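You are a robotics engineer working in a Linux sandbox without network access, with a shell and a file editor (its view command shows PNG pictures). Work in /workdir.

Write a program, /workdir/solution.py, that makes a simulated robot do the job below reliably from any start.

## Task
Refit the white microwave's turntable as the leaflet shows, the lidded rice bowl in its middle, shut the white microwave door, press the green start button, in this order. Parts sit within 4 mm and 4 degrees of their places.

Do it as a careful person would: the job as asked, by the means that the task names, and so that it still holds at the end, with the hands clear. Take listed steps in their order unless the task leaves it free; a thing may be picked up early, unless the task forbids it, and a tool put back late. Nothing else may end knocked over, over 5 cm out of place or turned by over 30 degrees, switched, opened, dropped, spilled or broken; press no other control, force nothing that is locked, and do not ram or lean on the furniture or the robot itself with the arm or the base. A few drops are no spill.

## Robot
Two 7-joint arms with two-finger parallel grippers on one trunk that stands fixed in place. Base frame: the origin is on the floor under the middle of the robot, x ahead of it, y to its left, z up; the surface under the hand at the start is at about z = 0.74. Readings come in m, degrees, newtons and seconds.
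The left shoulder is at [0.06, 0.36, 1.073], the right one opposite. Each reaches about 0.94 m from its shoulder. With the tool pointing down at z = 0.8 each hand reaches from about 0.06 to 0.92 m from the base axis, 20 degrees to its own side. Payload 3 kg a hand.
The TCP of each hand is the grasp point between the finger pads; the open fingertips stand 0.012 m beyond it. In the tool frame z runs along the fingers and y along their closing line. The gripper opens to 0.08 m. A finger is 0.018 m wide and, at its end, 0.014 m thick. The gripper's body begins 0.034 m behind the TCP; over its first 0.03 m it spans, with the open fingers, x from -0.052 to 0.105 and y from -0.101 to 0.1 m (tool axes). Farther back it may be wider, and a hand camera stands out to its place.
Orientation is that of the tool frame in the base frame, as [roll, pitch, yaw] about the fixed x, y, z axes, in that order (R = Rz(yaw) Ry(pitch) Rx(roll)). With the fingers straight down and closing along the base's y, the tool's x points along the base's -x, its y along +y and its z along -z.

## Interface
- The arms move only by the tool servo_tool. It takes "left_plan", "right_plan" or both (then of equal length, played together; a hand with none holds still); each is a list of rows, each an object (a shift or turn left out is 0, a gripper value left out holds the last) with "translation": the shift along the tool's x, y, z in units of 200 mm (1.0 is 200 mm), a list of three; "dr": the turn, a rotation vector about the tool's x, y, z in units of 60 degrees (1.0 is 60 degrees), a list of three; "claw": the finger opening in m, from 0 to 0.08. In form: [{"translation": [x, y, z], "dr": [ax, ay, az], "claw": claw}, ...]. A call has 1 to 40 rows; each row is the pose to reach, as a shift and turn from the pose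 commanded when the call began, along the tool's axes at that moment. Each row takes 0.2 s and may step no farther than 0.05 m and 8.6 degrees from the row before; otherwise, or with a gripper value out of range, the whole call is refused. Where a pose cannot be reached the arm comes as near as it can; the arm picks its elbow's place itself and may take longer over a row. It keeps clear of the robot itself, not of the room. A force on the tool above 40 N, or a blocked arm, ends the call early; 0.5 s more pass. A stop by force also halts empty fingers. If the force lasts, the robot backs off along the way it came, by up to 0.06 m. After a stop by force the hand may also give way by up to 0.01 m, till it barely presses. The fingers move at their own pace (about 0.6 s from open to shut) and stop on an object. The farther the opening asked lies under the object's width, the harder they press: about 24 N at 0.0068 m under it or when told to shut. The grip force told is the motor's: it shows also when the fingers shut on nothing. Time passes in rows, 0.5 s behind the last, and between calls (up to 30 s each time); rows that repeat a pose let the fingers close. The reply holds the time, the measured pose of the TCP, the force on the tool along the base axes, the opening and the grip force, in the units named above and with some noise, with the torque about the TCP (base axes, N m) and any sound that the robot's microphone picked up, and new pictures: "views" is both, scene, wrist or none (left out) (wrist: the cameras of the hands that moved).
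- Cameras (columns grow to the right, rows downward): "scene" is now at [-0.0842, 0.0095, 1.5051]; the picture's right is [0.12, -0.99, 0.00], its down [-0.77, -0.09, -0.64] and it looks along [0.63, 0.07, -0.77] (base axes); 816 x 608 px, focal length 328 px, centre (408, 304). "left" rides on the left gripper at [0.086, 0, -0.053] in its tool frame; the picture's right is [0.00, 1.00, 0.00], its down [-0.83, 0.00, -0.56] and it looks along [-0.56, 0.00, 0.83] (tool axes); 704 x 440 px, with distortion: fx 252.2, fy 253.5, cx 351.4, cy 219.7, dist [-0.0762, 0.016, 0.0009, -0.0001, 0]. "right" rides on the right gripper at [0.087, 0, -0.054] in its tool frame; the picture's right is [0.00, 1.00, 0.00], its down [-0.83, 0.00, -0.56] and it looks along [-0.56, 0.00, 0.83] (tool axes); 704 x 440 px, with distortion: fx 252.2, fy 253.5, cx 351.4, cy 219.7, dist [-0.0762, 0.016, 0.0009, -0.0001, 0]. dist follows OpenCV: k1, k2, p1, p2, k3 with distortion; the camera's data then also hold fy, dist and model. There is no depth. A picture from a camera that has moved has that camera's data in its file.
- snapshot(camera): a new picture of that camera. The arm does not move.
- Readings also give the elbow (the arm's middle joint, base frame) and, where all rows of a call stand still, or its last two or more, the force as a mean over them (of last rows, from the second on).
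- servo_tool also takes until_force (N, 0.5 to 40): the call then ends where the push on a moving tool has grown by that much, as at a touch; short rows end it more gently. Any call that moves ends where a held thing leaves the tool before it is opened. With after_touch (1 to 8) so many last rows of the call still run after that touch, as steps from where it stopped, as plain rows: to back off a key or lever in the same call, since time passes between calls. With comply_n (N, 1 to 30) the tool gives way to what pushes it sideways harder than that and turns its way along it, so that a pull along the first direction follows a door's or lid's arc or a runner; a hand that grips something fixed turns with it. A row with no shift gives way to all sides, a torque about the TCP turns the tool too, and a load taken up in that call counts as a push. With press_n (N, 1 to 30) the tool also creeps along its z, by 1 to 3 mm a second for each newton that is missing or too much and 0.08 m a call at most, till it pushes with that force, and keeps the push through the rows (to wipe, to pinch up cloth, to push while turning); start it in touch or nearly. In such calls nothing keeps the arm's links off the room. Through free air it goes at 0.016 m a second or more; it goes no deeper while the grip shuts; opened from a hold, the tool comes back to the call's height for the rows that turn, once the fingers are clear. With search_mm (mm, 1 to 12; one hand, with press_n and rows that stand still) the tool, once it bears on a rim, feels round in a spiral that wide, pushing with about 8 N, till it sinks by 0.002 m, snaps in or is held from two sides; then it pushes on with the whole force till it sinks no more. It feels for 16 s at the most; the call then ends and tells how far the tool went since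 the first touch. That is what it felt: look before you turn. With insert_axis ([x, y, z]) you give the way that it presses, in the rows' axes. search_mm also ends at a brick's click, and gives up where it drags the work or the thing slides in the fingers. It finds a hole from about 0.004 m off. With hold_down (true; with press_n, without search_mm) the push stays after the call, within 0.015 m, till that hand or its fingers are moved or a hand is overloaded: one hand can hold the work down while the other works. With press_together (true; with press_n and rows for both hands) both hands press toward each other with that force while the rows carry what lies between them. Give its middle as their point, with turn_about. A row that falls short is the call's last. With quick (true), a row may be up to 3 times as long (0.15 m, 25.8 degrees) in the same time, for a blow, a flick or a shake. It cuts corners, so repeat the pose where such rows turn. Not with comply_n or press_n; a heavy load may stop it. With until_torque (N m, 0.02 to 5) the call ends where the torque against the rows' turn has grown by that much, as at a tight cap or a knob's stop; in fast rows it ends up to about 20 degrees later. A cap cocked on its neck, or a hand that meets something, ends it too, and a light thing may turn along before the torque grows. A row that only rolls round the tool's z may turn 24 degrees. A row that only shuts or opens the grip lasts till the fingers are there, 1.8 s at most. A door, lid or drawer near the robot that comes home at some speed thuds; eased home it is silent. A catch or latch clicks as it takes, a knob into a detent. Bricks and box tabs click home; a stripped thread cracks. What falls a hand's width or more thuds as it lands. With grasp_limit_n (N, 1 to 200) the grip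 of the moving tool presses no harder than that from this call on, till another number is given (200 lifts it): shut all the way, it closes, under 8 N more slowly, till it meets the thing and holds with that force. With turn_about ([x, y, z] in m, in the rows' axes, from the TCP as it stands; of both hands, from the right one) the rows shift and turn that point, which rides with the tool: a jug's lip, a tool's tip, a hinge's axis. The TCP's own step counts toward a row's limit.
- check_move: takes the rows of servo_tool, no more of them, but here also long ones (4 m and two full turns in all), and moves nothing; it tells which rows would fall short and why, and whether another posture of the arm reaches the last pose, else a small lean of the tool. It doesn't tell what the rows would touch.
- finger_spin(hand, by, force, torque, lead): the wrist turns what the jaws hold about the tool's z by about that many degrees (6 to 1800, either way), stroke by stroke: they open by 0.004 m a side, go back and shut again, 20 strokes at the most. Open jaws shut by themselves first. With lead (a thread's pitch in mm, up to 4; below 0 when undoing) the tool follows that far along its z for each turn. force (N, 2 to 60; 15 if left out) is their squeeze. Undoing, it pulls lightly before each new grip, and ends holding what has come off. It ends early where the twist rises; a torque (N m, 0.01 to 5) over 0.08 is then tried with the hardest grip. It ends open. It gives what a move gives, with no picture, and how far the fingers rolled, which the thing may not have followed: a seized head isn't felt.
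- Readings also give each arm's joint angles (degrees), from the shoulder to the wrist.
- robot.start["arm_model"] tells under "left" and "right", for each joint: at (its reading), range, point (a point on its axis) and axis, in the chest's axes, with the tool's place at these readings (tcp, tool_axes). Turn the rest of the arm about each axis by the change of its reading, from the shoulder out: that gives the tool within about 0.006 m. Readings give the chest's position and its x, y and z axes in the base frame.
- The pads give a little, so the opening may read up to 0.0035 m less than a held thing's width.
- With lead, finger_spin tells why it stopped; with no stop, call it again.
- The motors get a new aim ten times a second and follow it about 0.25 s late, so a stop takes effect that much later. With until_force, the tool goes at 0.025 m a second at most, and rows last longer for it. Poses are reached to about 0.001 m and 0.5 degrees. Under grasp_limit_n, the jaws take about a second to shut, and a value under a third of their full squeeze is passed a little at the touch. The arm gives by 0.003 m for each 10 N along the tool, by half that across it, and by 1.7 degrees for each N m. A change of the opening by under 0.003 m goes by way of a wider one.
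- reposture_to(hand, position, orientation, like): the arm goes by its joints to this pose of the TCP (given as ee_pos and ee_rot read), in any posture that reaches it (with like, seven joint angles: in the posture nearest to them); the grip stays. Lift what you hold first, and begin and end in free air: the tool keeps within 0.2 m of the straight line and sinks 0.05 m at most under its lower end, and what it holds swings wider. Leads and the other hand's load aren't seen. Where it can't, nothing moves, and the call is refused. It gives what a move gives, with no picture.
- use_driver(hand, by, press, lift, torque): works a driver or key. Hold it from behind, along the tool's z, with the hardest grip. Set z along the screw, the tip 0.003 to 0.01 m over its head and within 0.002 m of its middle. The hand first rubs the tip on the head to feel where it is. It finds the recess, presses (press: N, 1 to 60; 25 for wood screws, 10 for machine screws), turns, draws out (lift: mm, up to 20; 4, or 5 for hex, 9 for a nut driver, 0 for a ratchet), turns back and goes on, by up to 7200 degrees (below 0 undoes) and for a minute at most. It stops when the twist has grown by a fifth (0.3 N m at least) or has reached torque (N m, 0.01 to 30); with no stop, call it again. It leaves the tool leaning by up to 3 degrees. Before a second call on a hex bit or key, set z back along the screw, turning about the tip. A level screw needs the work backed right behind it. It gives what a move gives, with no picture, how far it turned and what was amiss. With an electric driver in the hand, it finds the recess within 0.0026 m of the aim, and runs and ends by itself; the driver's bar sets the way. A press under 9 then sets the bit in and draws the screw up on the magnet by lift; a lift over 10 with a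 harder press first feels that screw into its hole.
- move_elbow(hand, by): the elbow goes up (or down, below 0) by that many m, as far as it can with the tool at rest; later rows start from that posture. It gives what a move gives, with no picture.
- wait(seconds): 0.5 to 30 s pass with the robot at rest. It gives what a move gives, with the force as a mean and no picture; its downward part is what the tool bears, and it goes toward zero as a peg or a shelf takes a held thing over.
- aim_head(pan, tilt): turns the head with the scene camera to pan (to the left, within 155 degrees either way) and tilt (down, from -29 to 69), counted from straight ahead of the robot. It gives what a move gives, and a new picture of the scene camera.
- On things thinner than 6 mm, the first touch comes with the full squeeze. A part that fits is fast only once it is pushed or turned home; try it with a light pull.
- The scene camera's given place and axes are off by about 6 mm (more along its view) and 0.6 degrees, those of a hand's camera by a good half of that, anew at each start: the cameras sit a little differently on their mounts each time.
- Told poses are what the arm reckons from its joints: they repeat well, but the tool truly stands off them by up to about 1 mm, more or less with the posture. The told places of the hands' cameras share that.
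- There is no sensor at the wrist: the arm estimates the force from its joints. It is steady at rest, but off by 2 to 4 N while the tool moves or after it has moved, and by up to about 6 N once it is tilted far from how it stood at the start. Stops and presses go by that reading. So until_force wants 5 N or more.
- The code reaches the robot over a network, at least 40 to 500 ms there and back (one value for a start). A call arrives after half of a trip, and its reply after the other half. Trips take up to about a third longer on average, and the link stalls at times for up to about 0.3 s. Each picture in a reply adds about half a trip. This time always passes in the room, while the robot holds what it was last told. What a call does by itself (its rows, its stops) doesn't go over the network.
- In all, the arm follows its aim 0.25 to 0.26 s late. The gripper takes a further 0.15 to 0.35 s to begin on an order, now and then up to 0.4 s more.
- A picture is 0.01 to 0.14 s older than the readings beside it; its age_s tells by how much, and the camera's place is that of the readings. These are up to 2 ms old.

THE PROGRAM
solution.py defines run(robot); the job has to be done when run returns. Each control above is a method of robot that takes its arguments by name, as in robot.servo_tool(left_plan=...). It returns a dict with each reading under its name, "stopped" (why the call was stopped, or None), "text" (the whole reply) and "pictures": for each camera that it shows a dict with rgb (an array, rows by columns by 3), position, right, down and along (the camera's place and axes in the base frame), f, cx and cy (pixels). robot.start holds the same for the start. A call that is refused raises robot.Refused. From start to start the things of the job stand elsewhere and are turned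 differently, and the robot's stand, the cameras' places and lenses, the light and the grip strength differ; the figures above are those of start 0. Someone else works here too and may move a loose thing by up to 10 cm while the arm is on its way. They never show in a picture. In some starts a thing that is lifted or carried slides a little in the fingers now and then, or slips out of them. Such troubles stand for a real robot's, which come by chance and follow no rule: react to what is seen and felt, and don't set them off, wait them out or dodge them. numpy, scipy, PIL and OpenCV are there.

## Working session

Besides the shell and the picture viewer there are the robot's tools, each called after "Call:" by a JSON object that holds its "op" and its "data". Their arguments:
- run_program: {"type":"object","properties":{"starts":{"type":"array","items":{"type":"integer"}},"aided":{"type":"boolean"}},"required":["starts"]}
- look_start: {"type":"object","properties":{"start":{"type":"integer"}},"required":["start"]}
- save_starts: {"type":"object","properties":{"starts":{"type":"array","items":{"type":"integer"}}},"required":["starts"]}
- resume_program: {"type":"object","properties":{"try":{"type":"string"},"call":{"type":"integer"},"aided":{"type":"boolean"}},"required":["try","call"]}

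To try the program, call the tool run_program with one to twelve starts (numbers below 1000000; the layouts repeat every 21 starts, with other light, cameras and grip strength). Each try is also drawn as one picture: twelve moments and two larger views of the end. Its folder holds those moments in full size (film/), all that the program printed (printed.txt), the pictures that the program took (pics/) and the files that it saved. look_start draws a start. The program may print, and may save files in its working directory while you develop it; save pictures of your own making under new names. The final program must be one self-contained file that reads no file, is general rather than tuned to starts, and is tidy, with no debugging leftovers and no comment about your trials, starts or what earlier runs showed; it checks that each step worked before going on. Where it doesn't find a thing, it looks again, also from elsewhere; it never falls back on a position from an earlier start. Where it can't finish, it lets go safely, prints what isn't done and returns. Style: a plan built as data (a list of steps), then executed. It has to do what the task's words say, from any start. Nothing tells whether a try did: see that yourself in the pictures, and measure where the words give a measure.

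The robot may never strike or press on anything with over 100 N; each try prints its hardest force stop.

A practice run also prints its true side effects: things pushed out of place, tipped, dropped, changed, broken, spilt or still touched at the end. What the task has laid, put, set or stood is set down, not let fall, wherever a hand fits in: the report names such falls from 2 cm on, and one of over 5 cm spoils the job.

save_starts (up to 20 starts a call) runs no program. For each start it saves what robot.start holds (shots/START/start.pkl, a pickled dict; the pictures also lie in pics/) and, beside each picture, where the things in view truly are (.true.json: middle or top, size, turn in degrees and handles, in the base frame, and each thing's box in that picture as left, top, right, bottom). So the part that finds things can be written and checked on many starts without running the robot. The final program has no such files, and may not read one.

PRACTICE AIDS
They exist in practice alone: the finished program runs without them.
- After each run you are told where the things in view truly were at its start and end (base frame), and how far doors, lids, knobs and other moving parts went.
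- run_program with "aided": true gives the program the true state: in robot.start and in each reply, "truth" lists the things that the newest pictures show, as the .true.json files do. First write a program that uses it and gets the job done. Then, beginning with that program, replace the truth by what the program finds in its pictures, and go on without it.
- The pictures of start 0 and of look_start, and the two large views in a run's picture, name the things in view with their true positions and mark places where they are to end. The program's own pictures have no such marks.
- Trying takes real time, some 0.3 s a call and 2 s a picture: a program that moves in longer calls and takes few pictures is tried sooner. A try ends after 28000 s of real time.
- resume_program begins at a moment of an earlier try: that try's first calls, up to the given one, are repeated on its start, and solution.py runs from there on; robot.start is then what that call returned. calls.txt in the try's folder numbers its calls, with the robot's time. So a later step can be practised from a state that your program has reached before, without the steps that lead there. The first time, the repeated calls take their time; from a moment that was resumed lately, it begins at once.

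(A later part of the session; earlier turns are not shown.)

View /tmp/a.png

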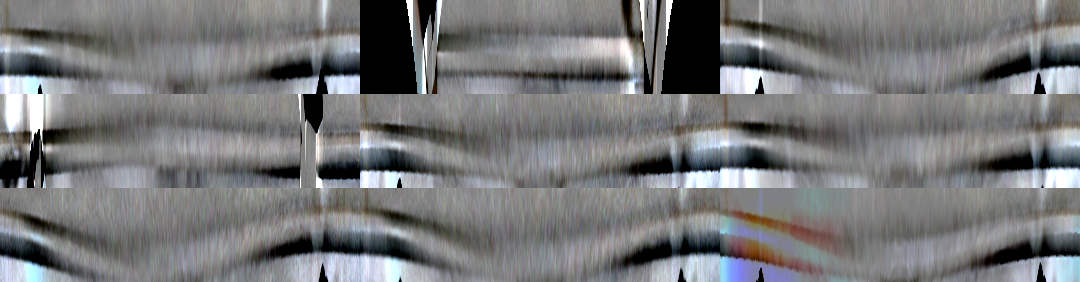

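```bash
cd /workdir/dev; ls; wc -l *.py
```

```text
a_geom.py
b_view.py
c_things.py
cam.py
d_cell.py
e_survey.py
kin.py
lib.py
mk.sh
mont.py
old
t10.py
t11.py
t12.py
t7.py
t8.py
t9.py
x1.py
z_dev.py
  180 a_geom.py
  137 b_view.py
   86 c_things.py
   33 cam.py
  278 d_cell.py
   81 e_survey.py
   33 kin.py
   66 lib.py
   10 mont.py
    8 t10.py
   29 t11.py
   15 t12.py
   20 t7.py
   19 t8.py
   14 t9.py
   20 x1.py
   51 z_dev.py
 1080 total
```

```bash
cd /workdir/dev; cat a_geom.py b_view.py
```

```text
from dataclasses import dataclass
from itertools import product

import cv2
import numpy as np
from scipy.spatial.distance import cdist
from scipy.spatial.transform import Rotation

UP = np.array([0.0, 0.0, 1.0])


# ---------------------------------------------------------------- poses

def turn(axis, degrees):
    """Rotation matrix about an axis."""
    axis = np.asarray(axis, float)
    return Rotation.from_rotvec(axis / np.linalg.norm(axis) * np.radians(degrees)).as_matrix()


def heading(degrees):
    """Level unit vector."""
    a = np.radians(degrees)
    return np.stack([np.cos(a), np.sin(a), 0 * a], -1)


def wrap(degrees, period=360.0):
    return (degrees + period / 2) % period - period / 2


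class Pose:
    """A rigid placement: position p and axes R (columns)."""

    def __init__(self, p, R=np.eye(3)):
        self.p, self.R = np.array(p, float), np.array(R, float)

    @staticmethod
    def from_axes(p, axes):
        return Pose(p, Rotation.from_matrix(np.transpose(axes)).as_matrix())

    def __mul__(self, other):
        return Pose(self.p + self.R @ other.p, self.R @ other.R)

    def __add__(self, shift):
        return Pose(self.p + shift, self.R)

    def inverse(self):
        return Pose(-self.R.T @ self.p, self.R.T)

    def apply(self, points):
        return np.asarray(points, float) @ self.R.T + self.p

    def turned(self, axis, degrees, about):
        R = turn(axis, degrees)
        return Pose(about + R @ (self.p - about), R @ self.R)

    def rotvec_to(self, other):
        return Rotation.from_matrix(self.R.T @ other.R).as_rotvec()

    def steps_to(self, other, stride, degrees):
        """Evenly spaced poses on the straight way to another pose, that one included."""
        w = self.rotvec_to(other)
        n = int(np.ceil(max(np.linalg.norm(other.p - self.p) / stride,
                            np.degrees(np.linalg.norm(w)) / degrees, 1)))
        return [Pose(self.p + (other.p - self.p) * k / n,
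                     self.R @ Rotation.from_rotvec(w * k / n).as_matrix()) for k in range(1, n + 1)]

    @property
    def yaw(self):
        return np.degrees(np.arctan2(self.R[1, 0] - self.R[0, 1], self.R[0, 0] + self.R[1, 1]))

    @property
    def tilt(self):
        return np.degrees(np.arccos(np.clip(self.R[2, 2], -1, 1)))


def level(p, yaw=0.0):
    return Pose(p, turn(UP, yaw))


def tool(p, yaw, dip, roll=0.0):
    """Tool pose that points along a heading, dip degrees under level; at roll 0 the camera is on top."""
    ahead, d = heading(yaw), np.radians(dip)
    z = ahead * np.cos(d) - UP * np.sin(d)
    x = ahead * np.sin(d) + UP * np.cos(d)
    return Pose(p, np.c_[x, np.cross(z, x), z] @ turn(UP, roll))


# ---------------------------------------------------------------- the arm's shape and reach

def ball_grid(xs, ys, zs, radius):
    return [(x, y, z, radius) for x, y, z in product(xs, ys, zs)]


HAND_BALLS = np.array(
    ball_grid((-.01, .01), np.linspace(-.09, .09, 7), (-.048,), .012)           # palm
    + ball_grid((0,), np.linspace(-.079, .079, 7), (-.066, -.092), .025)        # body
    + ball_grid((0,), (-.07, .07), (-.12,), .024)                               # plug and guiding grip
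    + ball_grid((0,), (0,), (-.125, -.15, -.175, -.2, -.225, -.245), .046)      # wrist
    + ball_grid((-.047,), (-.008, .008), (-.05,), .007)                         # block on the back
    + ball_grid((-.04,), (0,), (-.066, -.088), .017)
    + ball_grid((.103,), (-.008, .008), (-.067,), .008)                         # camera and bracket
    + ball_grid((.093,), (-.008, .008), (-.053,), .008)
    + [(.092, 0, -.066, .018), (.06, 0, -.08, .013), (0, 0, -.08, .034)])


def finger_balls(opening):
    sides = np.array([-1, 1])
    return np.array(ball_grid((0,), sides * (opening / 2 + .006), (.003,), .009)
                    + ball_grid((0,), sides * (opening / 2 + .015), (-.022,), .012))


def carried(balls, p, R):
    """Balls (x, y, z, radius) of a body, at many of its placements."""
    centres = p[:, None] + balls[:, :3] @ R.transpose(0, 2, 1)
    return np.concatenate([centres, np.broadcast_to(balls[:, 3:], (len(p), len(balls), 1))], 2)


class Chain:
    """Kinematics of one arm, for many postures at once (joint angles in degrees)."""

    def __init__(self, model, chest, inward):
        self.zero = np.array(model["at"])
        self.low, self.high = np.array(model["range"]).T
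        self.points = chest.apply(model["point"])
        axes = np.array(model["axis"]) @ chest.R.T
        self.axes = axes / np.linalg.norm(axes, axis=1)[:, None]
        self.skews = [np.cross(np.eye(3), a) for a in self.axes]
        self.tcp = chest * Pose.from_axes(model["tcp"], model["tool_axes"])
        self.inward = inward

    def frames(self, Q):
        """Tool positions, tool axes, joint points and joint axes."""
        angles = np.radians(Q - self.zero)[:, :, None, None]
        R, t = np.tile(np.eye(3), (len(Q), 1, 1)), np.zeros((len(Q), 3))
        points, axes = [], []
        for i, K in enumerate(self.skews):
            points.append(R @ self.points[i] + t)
            axes.append(R @ self.axes[i])
            R = R @ (np.eye(3) + np.sin(angles[:, i]) * K + (1 - np.cos(angles[:, i])) * (K @ K))
            t = points[-1] - R @ self.points[i]
        return R @ self.tcp.p + t, R @ self.tcp.R, np.stack(points, 1), np.stack(axes, 1)

    def pose(self, q):
        p, R, _, _ = self.frames(np.array([q], float))
        return Pose(p[0], R[0])

    def approach(self, Q, goal, rounds):
        """Least-motion steps toward a pose, as the arm itself takes them; gives postures and misses."""
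        for _ in range(rounds):
            p, R, points, axes = self.frames(Q)
            error = np.c_[goal.p - p, Rotation.from_matrix(goal.R @ R.transpose(0, 2, 1)).as_rotvec()]
            Jt = np.concatenate([np.cross(axes, p[:, None] - points), axes], 2)
            step = (Jt @ np.linalg.solve(Jt.transpose(0, 2, 1) @ Jt + 1e-5 * np.eye(6), error[..., None]))[..., 0]
            Q = Q + np.degrees(step / np.maximum(1, np.abs(step).max(1) / 0.4)[:, None])
        return Q, np.linalg.norm(error, axis=1)

    def slack(self, Q):
        """Degrees left to the nearest joint limit."""
        return np.minimum(Q - self.low, self.high - Q).min(-1)

    def postures(self, goal, count=120):
        """A spread of elbow-up postures that reach a pose."""
        seeds = np.random.default_rng(0).uniform([-60, -20, -100, 50, -160, -25, -200],
                                                 [120, 90, 100, 150, 160, 70, 110], (count, 7))
        Q, miss = self.approach(seeds, goal, 25)
        Q[:, 6] = wrap(Q[:, 6] + 45) - 45
        Q = Q[(miss < 1e-3) & (self.slack(Q) > 1.5) & (np.abs(Q[:, 2]) < 125)]
        return Q[np.unique(np.round(Q / 10), axis=0, return_index=True)[1]]

    def links(self, Q):
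        """Balls that cover the arm from the upper arm to the wrist."""
        _, _, points, axes = self.frames(Q)
        elbow, wrist, fore = points[:, 3], points[:, 5], axes[:, 4] * self.inward
        across, side = axes[:, 3], axes[:, 5] * self.inward
        balls = [(elbow + across * s, .065) for s in (-.05, .05)]
        balls += [((points[:, 1] + 3 * points[:, 2]) / 4, .07)]
        balls += [(wrist - fore * back + side * out, radius) for back, out, radius in (
            (.33, 0, .06), (.27, 0, .06), (.22, 0, .06), (.18, .04, .055), (.13, .075, .038),
            (.09, .085, .036), (.05, .085, .04), (0, .08, .05), (0, .04, .052), (0, -.01, .052))]
        return np.stack([np.c_[centres, np.full(len(Q), radius)] for centres, radius in balls], 1)


# ---------------------------------------------------------------- matching outlines to pictures

def line(*corners, step=0.004):
    """An outline is an array of short segments; this one runs through the corners."""
    points = [np.array(corners[0], float)]
    for corner in corners[1:]:
        count = int(np.ceil(np.linalg.norm(corner - points[-1]) / step))
        points += list(np.linspace(points[-1], corner, count + 1)[1:])
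    return np.stack([points[:-1], points[1:]], 1)


def circle(radius, z, count=48, centre=(0, 0)):
    points = radius * heading(np.linspace(0, 360, count + 1)) + (*centre, z)
    return np.stack([points[:-1], points[1:]], 1)


def threefold(outline):
    return np.concatenate([outline @ turn(UP, a).T for a in (0, 120, 240)])


def nudged(pose, offsets):
    """Positions and axes of a pose after each offset: a shift, and a turn vector in degrees."""
    return pose.p + offsets[:, :3], Rotation.from_rotvec(offsets[:, 3:], degrees=True).as_matrix() @ pose.R


TINTS = {"blue": (-1, 0, 1), "yellow": (.5, .5, -1), "green": (-1, 1, 0)}


class View:
    """A picture with its camera's pose (x right, y down, z ahead)."""

    def __init__(self, picture, camera):
        self.rgb = np.asarray(picture["rgb"], np.float32)
        self.camera = camera
        self.focal = np.float32([picture["f"], picture.get("fy", picture["f"])])
        self.centre = np.float32([picture["cx"], picture["cy"]])
        self.distortion = [float(k) for k in picture.get("dist", [0] * 5)]
        self.fields = {}

    def project(self, points):
        local = np.float32((points - self.camera.p) @ self.camera.R)
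        depth = np.maximum(local[..., 2], 1e-3)
        x, y = local[..., 0] / depth, local[..., 1] / depth
        k1, k2, p1, p2, k3 = self.distortion
        r2 = np.minimum(x * x + y * y, 9)
        gain = 1 + r2 * (k1 + r2 * (k2 + r2 * k3)) + 2 * p1 * y + 2 * p2 * x
        return np.stack([x * gain + p2 * r2, y * gain + p1 * r2], -1) * self.focal + self.centre

    def tint(self, name):
        """How strongly each pixel leans to a colour, whatever its brightness."""
        return self.rgb @ np.float32(TINTS[name]) / (self.rgb.max(2) + 15)

    def edges(self, tint, blur):
        """Edge strength (0 to 1) at each pixel, as a vector at twice the edge's angle."""
        if (tint, blur) not in self.fields:
            image = np.clip(self.tint(tint), .0, .6) if tint else np.sqrt(self.rgb + 8)
            image = cv2.GaussianBlur(image, (0, 0), blur)
            gx, gy = (np.atleast_3d(cv2.Scharr(image, -1, i, 1 - i)) / 32 for i in (1, 0))
            doubled = np.dstack([(gy * gy - gx * gx).sum(2), (-2 * gx * gy).sum(2)])
            size = np.sqrt(np.linalg.norm(doubled, axis=2, keepdims=True)) + 1e-6
            self.fields[tint, blur] = doubled / (size * (size + (.03 / blur if tint else 2 * np.median(size))))
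        return self.fields[tint, blur]

    def trace(self, segments):
        """Middles and unit directions of segments in the picture."""
        ends = self.project(segments)
        along = ends[..., 1, :] - ends[..., 0, :]
        return ends.mean(-2), along / (np.linalg.norm(along, axis=-1, keepdims=True) + 1e-9)

    def support(self, pixels, along, tint, blur):
        """How well the picture's edges at these pixels run in these directions, from -1 to 1."""
        field = sample(self.edges(tint, blur), pixels)
        u, v = along[..., 0], along[..., 1]
        return field[..., 0] * (u * u - v * v) + field[..., 1] * 2 * u * v

    def scores(self, outline, pose, offsets, tint=None, blur=1.0):
        """Mean support of an outline at each offset from a pose."""
        means = []
        for first in range(0, len(offsets), 2000):
            p, R = nudged(pose, offsets[first:first + 2000])
            points = p[:, None] + outline.reshape(-1, 3) @ R.transpose(0, 2, 1)
            means.append(self.support(*self.trace(points.reshape(len(p), -1, 2, 3)), tint, blur).mean(1))
        return np.concatenate(means)

    def pulls(self, outline, pose, spread, reach, tint):
        """Per segment: pixels to the edge nearby, that edge's strength, and pixels moved by each spread."""
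        pixels, along = self.trace(pose.apply(outline))
        normal = along[:, ::-1] * (1, -1)
        steps = np.linspace(-reach, reach, 41)
        probes = pixels[:, None] + steps[:, None] * normal[:, None]
        strength = np.maximum(self.support(probes, along[:, None], tint, 1.0), 1e-3)
        strength = strength / (1 - .9 * strength)
        peak = steps[np.argmax(strength / (1 + (steps / reach) ** 2), 1)]
        weights = strength ** 3 * (np.abs(steps - peak[:, None]) < 1.2)
        p, R = nudged(pose, np.diag(spread) / 10)
        moved = np.array([self.trace(Pose(*placed).apply(outline))[0] for placed in zip(p, R)])
        return (weights @ steps / weights.sum(1), np.minimum(strength.max(1), 1),
                ((moved - pixels) * normal).sum(2).T * 10)


def sample(image, pixels):
    return cv2.remap(image, np.float32(pixels), None, cv2.INTER_LINEAR)


def settle(view, outline, pose, spread, tint=None, reaches=(5, 4, 3, 2.5, 2, 2)):
    """Draws an outline onto the edges near it, as far as the spread (m, degrees) makes likely."""
    spread, x, fitted = np.array(spread, float), np.zeros(6), pose
    for reach in reaches:
        gaps, strength, J = view.pulls(outline, fitted, spread, reach, tint)
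        step = np.zeros(6)
        for _ in range(4):
            weights = strength ** 2 / (1 + ((gaps - J @ step) / (reach / 4)) ** 2)
            step = np.linalg.solve(J.T * weights @ J + np.eye(6), J.T * weights @ gaps - x)
        x = x + step
        p, R = nudged(pose, np.array([x * spread]))
        fitted = Pose(p[0], R[0])
    return fitted, view.scores(outline, fitted, np.zeros((1, 6)), tint)[0]


def search(view, outline, pose, offsets, spread, tint=None, blur=1.5, tries=4):
    """Settles an outline from the most promising offsets; gives the best pose and its score."""
    scores, fits = view.scores(outline, pose, offsets, tint, blur), []
    for _ in range(tries):
        best = offsets[[np.argmax(scores)]]
        p, R = nudged(pose, best)
        fits.append(settle(view, outline, Pose(p[0], R[0]), spread, tint, (3, 2.5, 2, 2, 2)))
        scores[(np.abs(offsets - best) <= spread).all(1)] = -1
    return max(fits, key=lambda fit: fit[1])


def grid(**spans):
    """Offsets on a grid; each of x, y, z, roll, pitch, yaw may be given as (half range, step)."""
    axes = [spans.get(name, (0, 1)) for name in ("x", "y", "z", "roll", "pitch", "yaw")]
    values = [np.arange(-round(half / step), round(half / step) + 1) * step for half, step in axes]
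    return np.stack(np.meshgrid(*values), -1).reshape(-1, 6).astype(float)
```

```bash
cd /workdir/dev; cat c_things.py d_cell.py
```

```text
# ---------------------------------------------------------------- the things of the job
# The room's frame has its origin on the ground under the drive shaft, with x into the cavity.
# A part's frame has its origin in the middle of its underside, with x along a lobe or a wheel.

COUNTER, FLOOR, CEILING = .74, .782, 1.0
FRONT, PANEL = -.131, -.163
START_BUTTON = np.array([-.169, -.245, .812])
HINGE = np.array([-.161, .168, .89])

FURNITURE = np.array([
    [(FRONT, -.28, .76), (.16, .168, FLOOR)],       # cavity floor
    [(FRONT, -.28, CEILING), (.16, .168, 1.02)],    # roof
    [(FRONT, .151, .76), (.16, .168, 1.02)],        # left wall
    [(FRONT, -.28, .76), (.16, -.151, 1.02)],       # right wall
    [(.135, -.28, .76), (.16, .168, 1.02)],         # back wall
    [(PANEL, -.28, .76), (0, -.169, 1.02)],         # panel
    [(-.17, -.263, .8), (0, -.185, .824)],          # buttons
    [(-.183, -.247, .866), (0, -.199, .914)],       # dial
    [(-.11, -.3, 1.02), (.15, .17, 1.29)],          # leaflet
    [(-.42, -.8, 0), (.5, -.595, 3)],               # side wall of the room
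    [(-.4, .23, 0), (.5, 2, .93)],                  # sink unit
    [(-.385, -.33, 0), (.5, .23, COUNTER)],
    [(-.275, -.6, 0), (.5, 0, COUNTER)]])
OPEN_DOOR = np.array([[(-.498, .136, .76), (-.161, .168, 1.02)], [(-.48, .136, .79), (-.452, .213, .99)]])
SHUT_DOOR = np.array([[(-.163, -.169, .76), (FRONT, .168, 1.02)], [(-.208, -.151, .79), (FRONT, -.123, .99)]])


def upright(x, ys, zs, step=.01):
    """Outline of a rectangle that faces the robot."""
    return line(*[(x, ys[i], zs[k]) for i, k in ((0, 0), (0, 1), (1, 1), (1, 0), (0, 0))], step=step)


PANEL_OUTLINE = upright(PANEL, (-.1795, -.268), (.7705, 1.003))
MOUTH_OUTLINE = upright(FRONT, (-.151, .151), (FLOOR, CEILING), .015)
MICROWAVE_OUTLINE = np.concatenate([PANEL_OUTLINE, MOUTH_OUTLINE])
SHAFT = np.array([0, 0, .7875])
SHAFT_OUTLINE = circle(.0038, 0, 20)


def pad_outline(opening):
    """The edges of both finger pads that the hand's camera sees, in the tool frame."""
    edges = [((8.7, 9.2, -5), (8.7, 9.2, 8)), ((8, 7.95, -6.3), (-7, 7.95, -6.3)),
             ((8.7, 2, 9), (8.7, 8.5, 9)), ((-8.7, 2, -6), (-8.7, 7.5, -6))]
    pad = np.concatenate([line(*ends, step=1) for ends in edges]) / 1000 + (0, opening / 2, 0)
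    return np.concatenate([pad, pad * (1, -1, 1)])


def hoop(radius, z, thickness, count):
    return [(*(radius * heading(a) + UP * z), thickness) for a in np.linspace(0, 360, count, endpoint=False)]


@dataclass(eq=False)
class Part:
    name: str
    radius: float
    rest: float                 # height of its underside where it waits
    seat: float                 # and where it belongs
    balls: np.ndarray
    outline: np.ndarray         # what it is found by
    marks: np.ndarray = None    # what tells its yaw; they repeat every third of a turn
    tint: str = None
    least_score: float = .3

    @property
    def drawing(self):
        return self.outline if self.marks is None else np.concatenate([self.outline, self.marks])


LOBES = threefold(line((7, -4.3, 11), (17, -4.3, 11), (19.4, 0, 11), (17, 4.3, 11), (7, 4.3, 11), step=2.5) / 1000)
WHEELS = threefold(line((88, -7, 7), (97, -7, 7), (97, 7, 7), (88, 7, 7), step=3) / 1000)
HUB = np.concatenate([circle(.022, -.001, 24), threefold(circle(.005, -.002, 10, (-.0155, 0)))])

COUPLER = Part("drive coupler", .02, COUNTER, FLOOR, np.array(hoop(.014, .008, .005, 3)),
               LOBES, LOBES, least_score=.5)
RING = Part("roller ring", .097, COUNTER, FLOOR, np.array(hoop(.083, .0075, .004, 60) + hoop(.092, .009, .0055, 3)),
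            np.concatenate([circle(.086, .008), circle(.08, .008)]), WHEELS)
PLATE = Part("glass turntable", .1225, .78, .796, np.array(hoop(.117, .011, .006, 48) + hoop(.09, .007, .004, 16)),
             circle(.122, .013, 96), HUB)
BOWL = Part("rice bowl", .0605, COUNTER, .8006, np.array(hoop(.052, .046, .01, 24) + hoop(.03, .023, .02, 8)),
            circle(.048, .0265), tint="yellow")
LID = Part("lid", .064, COUNTER, .85,
           np.array(hoop(.06, .007, .004, 36) + hoop(.035, .009, .005, 12) + [(0, 0, .026, .011)]),
           circle(.0635, .0075), tint="blue")
PARTS = (COUPLER, RING, PLATE, BOWL, LID)


# ---------------------------------------------------------------- moving the robot

PARKED = np.array([0.0, -50, 0, 125, 0, 105, 90])
ROOMY = .012


class Trouble(Exception):
    """A step did not work out."""


class Obstacles:
    """Boxes, upright posts (x, y, top, radius) and balls to keep clear of."""

    def __init__(self, boxes, posts, balls):
        self.boxes, self.posts, self.balls = np.float32(boxes), posts, balls

    def gap(self, balls):
        """Least clearance of each set of balls."""
        centres = np.float32(balls[..., :3]).reshape(-1, 3)
        x, y, z = (np.maximum(self.boxes[:, 0, i, None] - c, c - self.boxes[:, 1, i, None])
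                   for i, c in enumerate(centres.T))
        gaps = [outside(x, y, z),
                outside(cdist(self.posts[:, :2], centres[:, :2]) - self.posts[:, 3:],
                        centres[:, 2] - self.posts[:, 2:3]),
                cdist(self.balls[:, :3], centres) - self.balls[:, 3:]]
        return (np.concatenate(gaps).min(0).reshape(balls.shape[:-1]) - balls[..., 3]).min(-1)

    def gap_along(self, balls, poses):
        """Least clearance of a body over some placements."""
        return self.gap(carried(balls, np.array([k.p for k in poses]), np.array([k.R for k in poses]))).min()


def outside(*excesses):
    """Signed distance to a solid, from how far a point lies beyond it along each of its axes."""
    return np.sqrt(sum(np.maximum(e, 0) ** 2 for e in excesses)) + np.minimum(np.max(excesses, 0), 0)


def dense(way, stride=.02, degrees=6):
    return [way[0]] + [pose for a, b in zip(way, way[1:]) for pose in a.steps_to(b, stride, degrees)]


class Cell:
    """The robot, and what it knows of the room."""

    def __init__(self, robot):
        self.robot = robot
        self.readings = dict(robot.start)
        self.places = {}
        self.door = OPEN_DOOR
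        self.left, self.right = self.arms = Arm(self, "left"), Arm(self, "right")
        self.stand_at(Pose((0, 0, 0)))

    def stand_at(self, base):
        """Sets where the robot's base is in the room's frame."""
        self.base = base
        chest = base * Pose.from_axes(self.readings["chest position"], self.readings["chest axes"])
        for arm, inward in zip(self.arms, (-1, 1)):
            arm.chain = Chain(self.readings["arm_model"][arm.name], chest, inward)
        self.posts = np.array([(*(arm.chain.points[1] + UP * .06), .1) for arm in self.arms]
                              + [(*base.apply((-.11, 0, 1.6)), .09), (*base.apply((-2, 0, .74)), 2.19)])

    def call(self, control, **arguments):
        try:
            reply = getattr(self.robot, control)(**arguments)
        except self.robot.Refused as refusal:
            raise Trouble(f"{control} was refused: {refusal}") from None
        self.readings.update(reply)
        return reply

    def obstacles(self, without=(), balls=np.empty((0, 4))):
        parts = [carried(part.balls, place.p[None], place.R[None])[0]
                 for part, place in self.places.items() if part not in without]
        return Obstacles(np.concatenate([FURNITURE, self.door]), self.posts, np.concatenate([balls, *parts]))


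class Arm:
    JOINT_WEIGHTS = np.array([1, 1, .8, .8, .5, .4, .25])

    def __init__(self, cell, name):
        self.cell, self.name = cell, name
        self.chain = None
        self.mount_error = Pose((0, 0, 0))
        self.load = None        # the part in the fingers
        self.hold = None        # and its pose in the tool frame

    def read(self, key):
        return np.array(self.cell.readings[f"{self.name}_{key}"], float)

    @property
    def pose(self):
        R = Rotation.from_euler("xyz", self.read("ee_rot"), degrees=True).as_matrix()
        return self.cell.base * Pose(self.read("ee_pos"), R)

    @property
    def posture(self):
        return self.read("joint angles")

    @property
    def opening(self):
        return float(self.read("opening"))

    @property
    def other(self):
        return self.cell.left if self is self.cell.right else self.cell.right

    def look(self):
        picture = self.cell.call("snapshot", camera=self.name)["pictures"][self.name]
        told = Pose.from_axes(picture["position"], [picture[axis] for axis in ("right", "down", "along")])
        return View(picture, self.pose * self.mount_error * self.pose.inverse() * self.cell.base * told)

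    # -- moves of the tool

    def servo(self, poses, claws=None, **options):
        """Plays one row per pose; gives the reason for a stop, if any."""
        origin = self.pose
        for first in range(0, len(poses), 40):
            rows = [{"translation": (origin.inverse().apply(pose.p) / .2).tolist(),
                     "dr": (np.degrees(origin.rotvec_to(pose)) / 60).tolist()} for pose in poses[first:first + 40]]
            if claws is not None:
                for row, claw in zip(rows, np.broadcast_to(claws, len(poses))[first:]):
                    row["claw"] = float(claw)
            stopped = self.cell.call("servo_tool", **{f"{self.name}_plan": rows}, **options)["stopped"]
            if stopped:
                return stopped
            origin = poses[first + len(rows) - 1]
        return None

    def move(self, *goals, stride=.03, degrees=7, claw=None, **options):
        """Goes through free air on straight lines."""
        stopped = self.servo(dense([self.pose, *goals], stride, degrees)[1:] + [goals[-1]], claw, **options)
        if stopped or np.linalg.norm(self.pose.p - goals[-1].p) > .012:
            raise Trouble(f"the {self.name} arm did not get through: {stopped or 'out of reach'}")

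    def touch(self, goal, force=6, stride=.003):
        """Creeps toward a pose; tells whether it met something."""
        return bool(self.servo(self.pose.steps_to(goal, stride, 2), until_force=force))

    def grip(self, opening, force=200):
        self.servo([self.pose] * 3, opening, grasp_limit_n=force)

    # -- planning

    def obstacles(self, without=()):
        other = self.other
        return self.cell.obstacles((*without, self.load), other.balls(other.posture[None])[0])

    def hand_balls(self):
        """Balls that cover the hand and its load, in the tool frame."""
        load = carried(self.load.balls, self.hold.p[None], self.hold.R[None]) if self.load else []
        return np.concatenate([HAND_BALLS, finger_balls(self.opening), *load])

    def balls(self, Q):
        return np.concatenate([self.chain.links(Q), carried(self.hand_balls(), *self.chain.frames(Q)[:2])], 1)

    def follow(self, Q, way, obstacles):
        """Runs postures along a way; gives those that get through and the least room each had."""
        room = np.full(len(Q), np.inf)
        for pose in dense(way):
            if len(Q):
                Q, miss = self.chain.approach(Q, pose, 2)
                room = np.min([room, obstacles.gap(self.chain.links(Q)), .002 * (self.chain.slack(Q) + 1)], 0)
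                alive = (room > 0) & (miss < .01)
                Q, room = Q[alive], room[alive]
        return Q, room

    def plan(self, way, obstacles):
        """The least room that the arm has on a way, and the posture to begin it in."""
        Q, room = self.follow(self.chain.postures(way[-1]), way[::-1], obstacles)
        if not len(Q):
            return 0.0, None
        best = np.argmax(np.minimum(room, .025) - 2e-5 * np.abs(Q - self.posture) @ self.JOINT_WEIGHTS)
        return room[best], Q[best]

    def route(self, goal, seed):
        """Postures that lead to another one, clear of the room (two random trees, then shortcuts)."""
        obstacles, ends = self.obstacles(), np.array([self.posture, goal])
        end_gaps = obstacles.gap(self.balls(ends)) - .003

        def length(change):
            return np.linalg.norm(change * self.JOINT_WEIGHTS, axis=-1)

        def advance(a, b):
            Q = np.linspace(a, b, int(length(a - b) / 2.5) + 2)
            needed = np.minimum(.03, (end_gaps + .0006 * length(Q[:, None] - ends)).min(1))
            free = obstacles.gap(self.balls(Q)) > needed
            return (b, True) if free.all() else (Q[max(np.argmin(free) - 1, 0)], False)

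        random = np.random.default_rng(seed)
        trees = [[[ends[0]]], [[ends[1]]]]
        joined = advance(*ends)[1]
        for k in range(500):
            if joined:
                break
            aim = ends[0] + (ends[1] - ends[0]) * random.random() + (0, -20, 0, 0, 0, 15, 0)
            aim = np.clip(aim + random.normal(size=7) * min(15 + k / 5, 50), self.chain.low + 4, self.chain.high - 4)
            for tree in (trees[k % 2], trees[1 - k % 2]):
                branch = min(tree, key=lambda branch: length(branch[-1] - aim))
                aim, joined = advance(branch[-1], aim)
                tree.append(branch + [aim])
        if not joined:
            raise Trouble(f"the {self.name} arm found no free way")
        way = trees[0][-1] + trees[1][-1][::-1]
        way = way[:1] + [q for a, b in zip(way, way[1:]) for q in np.linspace(a, b, 5)[1:]]
        stops, i = [], 0
        while i < len(way) - 1:
            k = next(k for k in range(len(way) - 1, i, -1) if k == i + 1 or advance(way[i], way[k])[1])
            stops += list(np.linspace(way[i], way[k], int(length(way[i] - way[k]) / 55) + 2)[1:])
            i = k
        return stops

    def travel(self, goal):
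        """Goes by the joints to a posture."""
        for seed in range(5):
            for q in self.route(goal, seed):
                pose = self.cell.base.inverse() * self.chain.pose(q)
                angles = Rotation.from_matrix(pose.R).as_euler("xyz", degrees=True)
                try:
                    reply = self.cell.call("reposture_to", hand=self.name, position=pose.p.tolist(),
                                           orientation=angles.tolist(), like=q.tolist())
                except Trouble:
                    break
                if reply["stopped"]:
                    raise Trouble(f"the {self.name} arm did not get through: {reply['stopped']}")
                if np.abs(self.posture - q).max() > 20:
                    break
            else:
                return
        raise Trouble(f"the {self.name} arm could not take up its posture")

    def openings_near(self, pose):
        """Poses in open air that the hand reaches from a pose on a straight line, the best first."""
        shifts = np.array(list(product(np.arange(0, -.3, -.04), (0, -.04, .04), (0, .02, .05, .09, .14))))
        p = (pose.p + np.linspace(0, 1, 9)[:, None, None] * shifts).reshape(-1, 3)
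        gaps = self.obstacles().gap(carried(self.hand_balls(), p, pose.R[None])).reshape(9, -1)
        merit = np.minimum(gaps[-1], .04) - .05 * np.linalg.norm(shifts, axis=1)
        free = gaps.min(0) > min(gaps[0, 0] - .001, .008)
        return [pose + shift for shift in shifts[free][np.argsort(-merit[free])][:25:5]]

    def way_out(self):
        exits = (pose for pose in self.openings_near(self.pose) if self.glides([pose], [], self.obstacles(), 0))
        return next(exits, self.pose)

    def go(self, *way, without=()):
        """Goes to the first pose of a way, in a posture in which the arm can follow the rest."""
        obstacles = self.obstacles(without)
        if self.glides(way[:1], way[1:], obstacles, ROOMY):
            return self.move(way[0])
        room, posture, entry = 0, None, None
        for pose in self.openings_near(way[0]):
            if room < ROOMY and (planned := self.plan([pose, *way], obstacles))[0] > room:
                (room, posture), entry = planned, pose
        if posture is None:
            raise Trouble(f"the {self.name} arm has no room for its move")
        enough = min(.7 * room, ROOMY)
        if self.glides(way[:1], way[1:], obstacles, enough):
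            return self.move(way[0])
        leave = self.way_out()
        if self.glides([leave, entry, way[0]], way[1:], obstacles, enough):
            return self.move(leave, entry, way[0])
        self.move(leave)
        self.travel(posture)
        self.move(way[0])

    def glides(self, lead, rest, obstacles, enough):
        """Whether straight moves through some poses are free, and leave the arm enough room for the rest."""
        here, hand, around = self.pose, self.hand_balls(), self.obstacles()
        needed = min(around.gap_along(hand, [here, lead[-1]]) - .002, .015)
        if around.gap_along(hand, dense([here, *lead])) < needed:
            return False
        Q, _ = self.follow(self.posture[None], dense([here, *lead])[1:], around)
        return (self.follow(Q, [lead[-1], *rest], obstacles)[1] > enough).any()

    def park(self):
        if np.abs(self.posture - PARKED).max() > 8:
            self.move(self.way_out())
            self.travel(PARKED)
```

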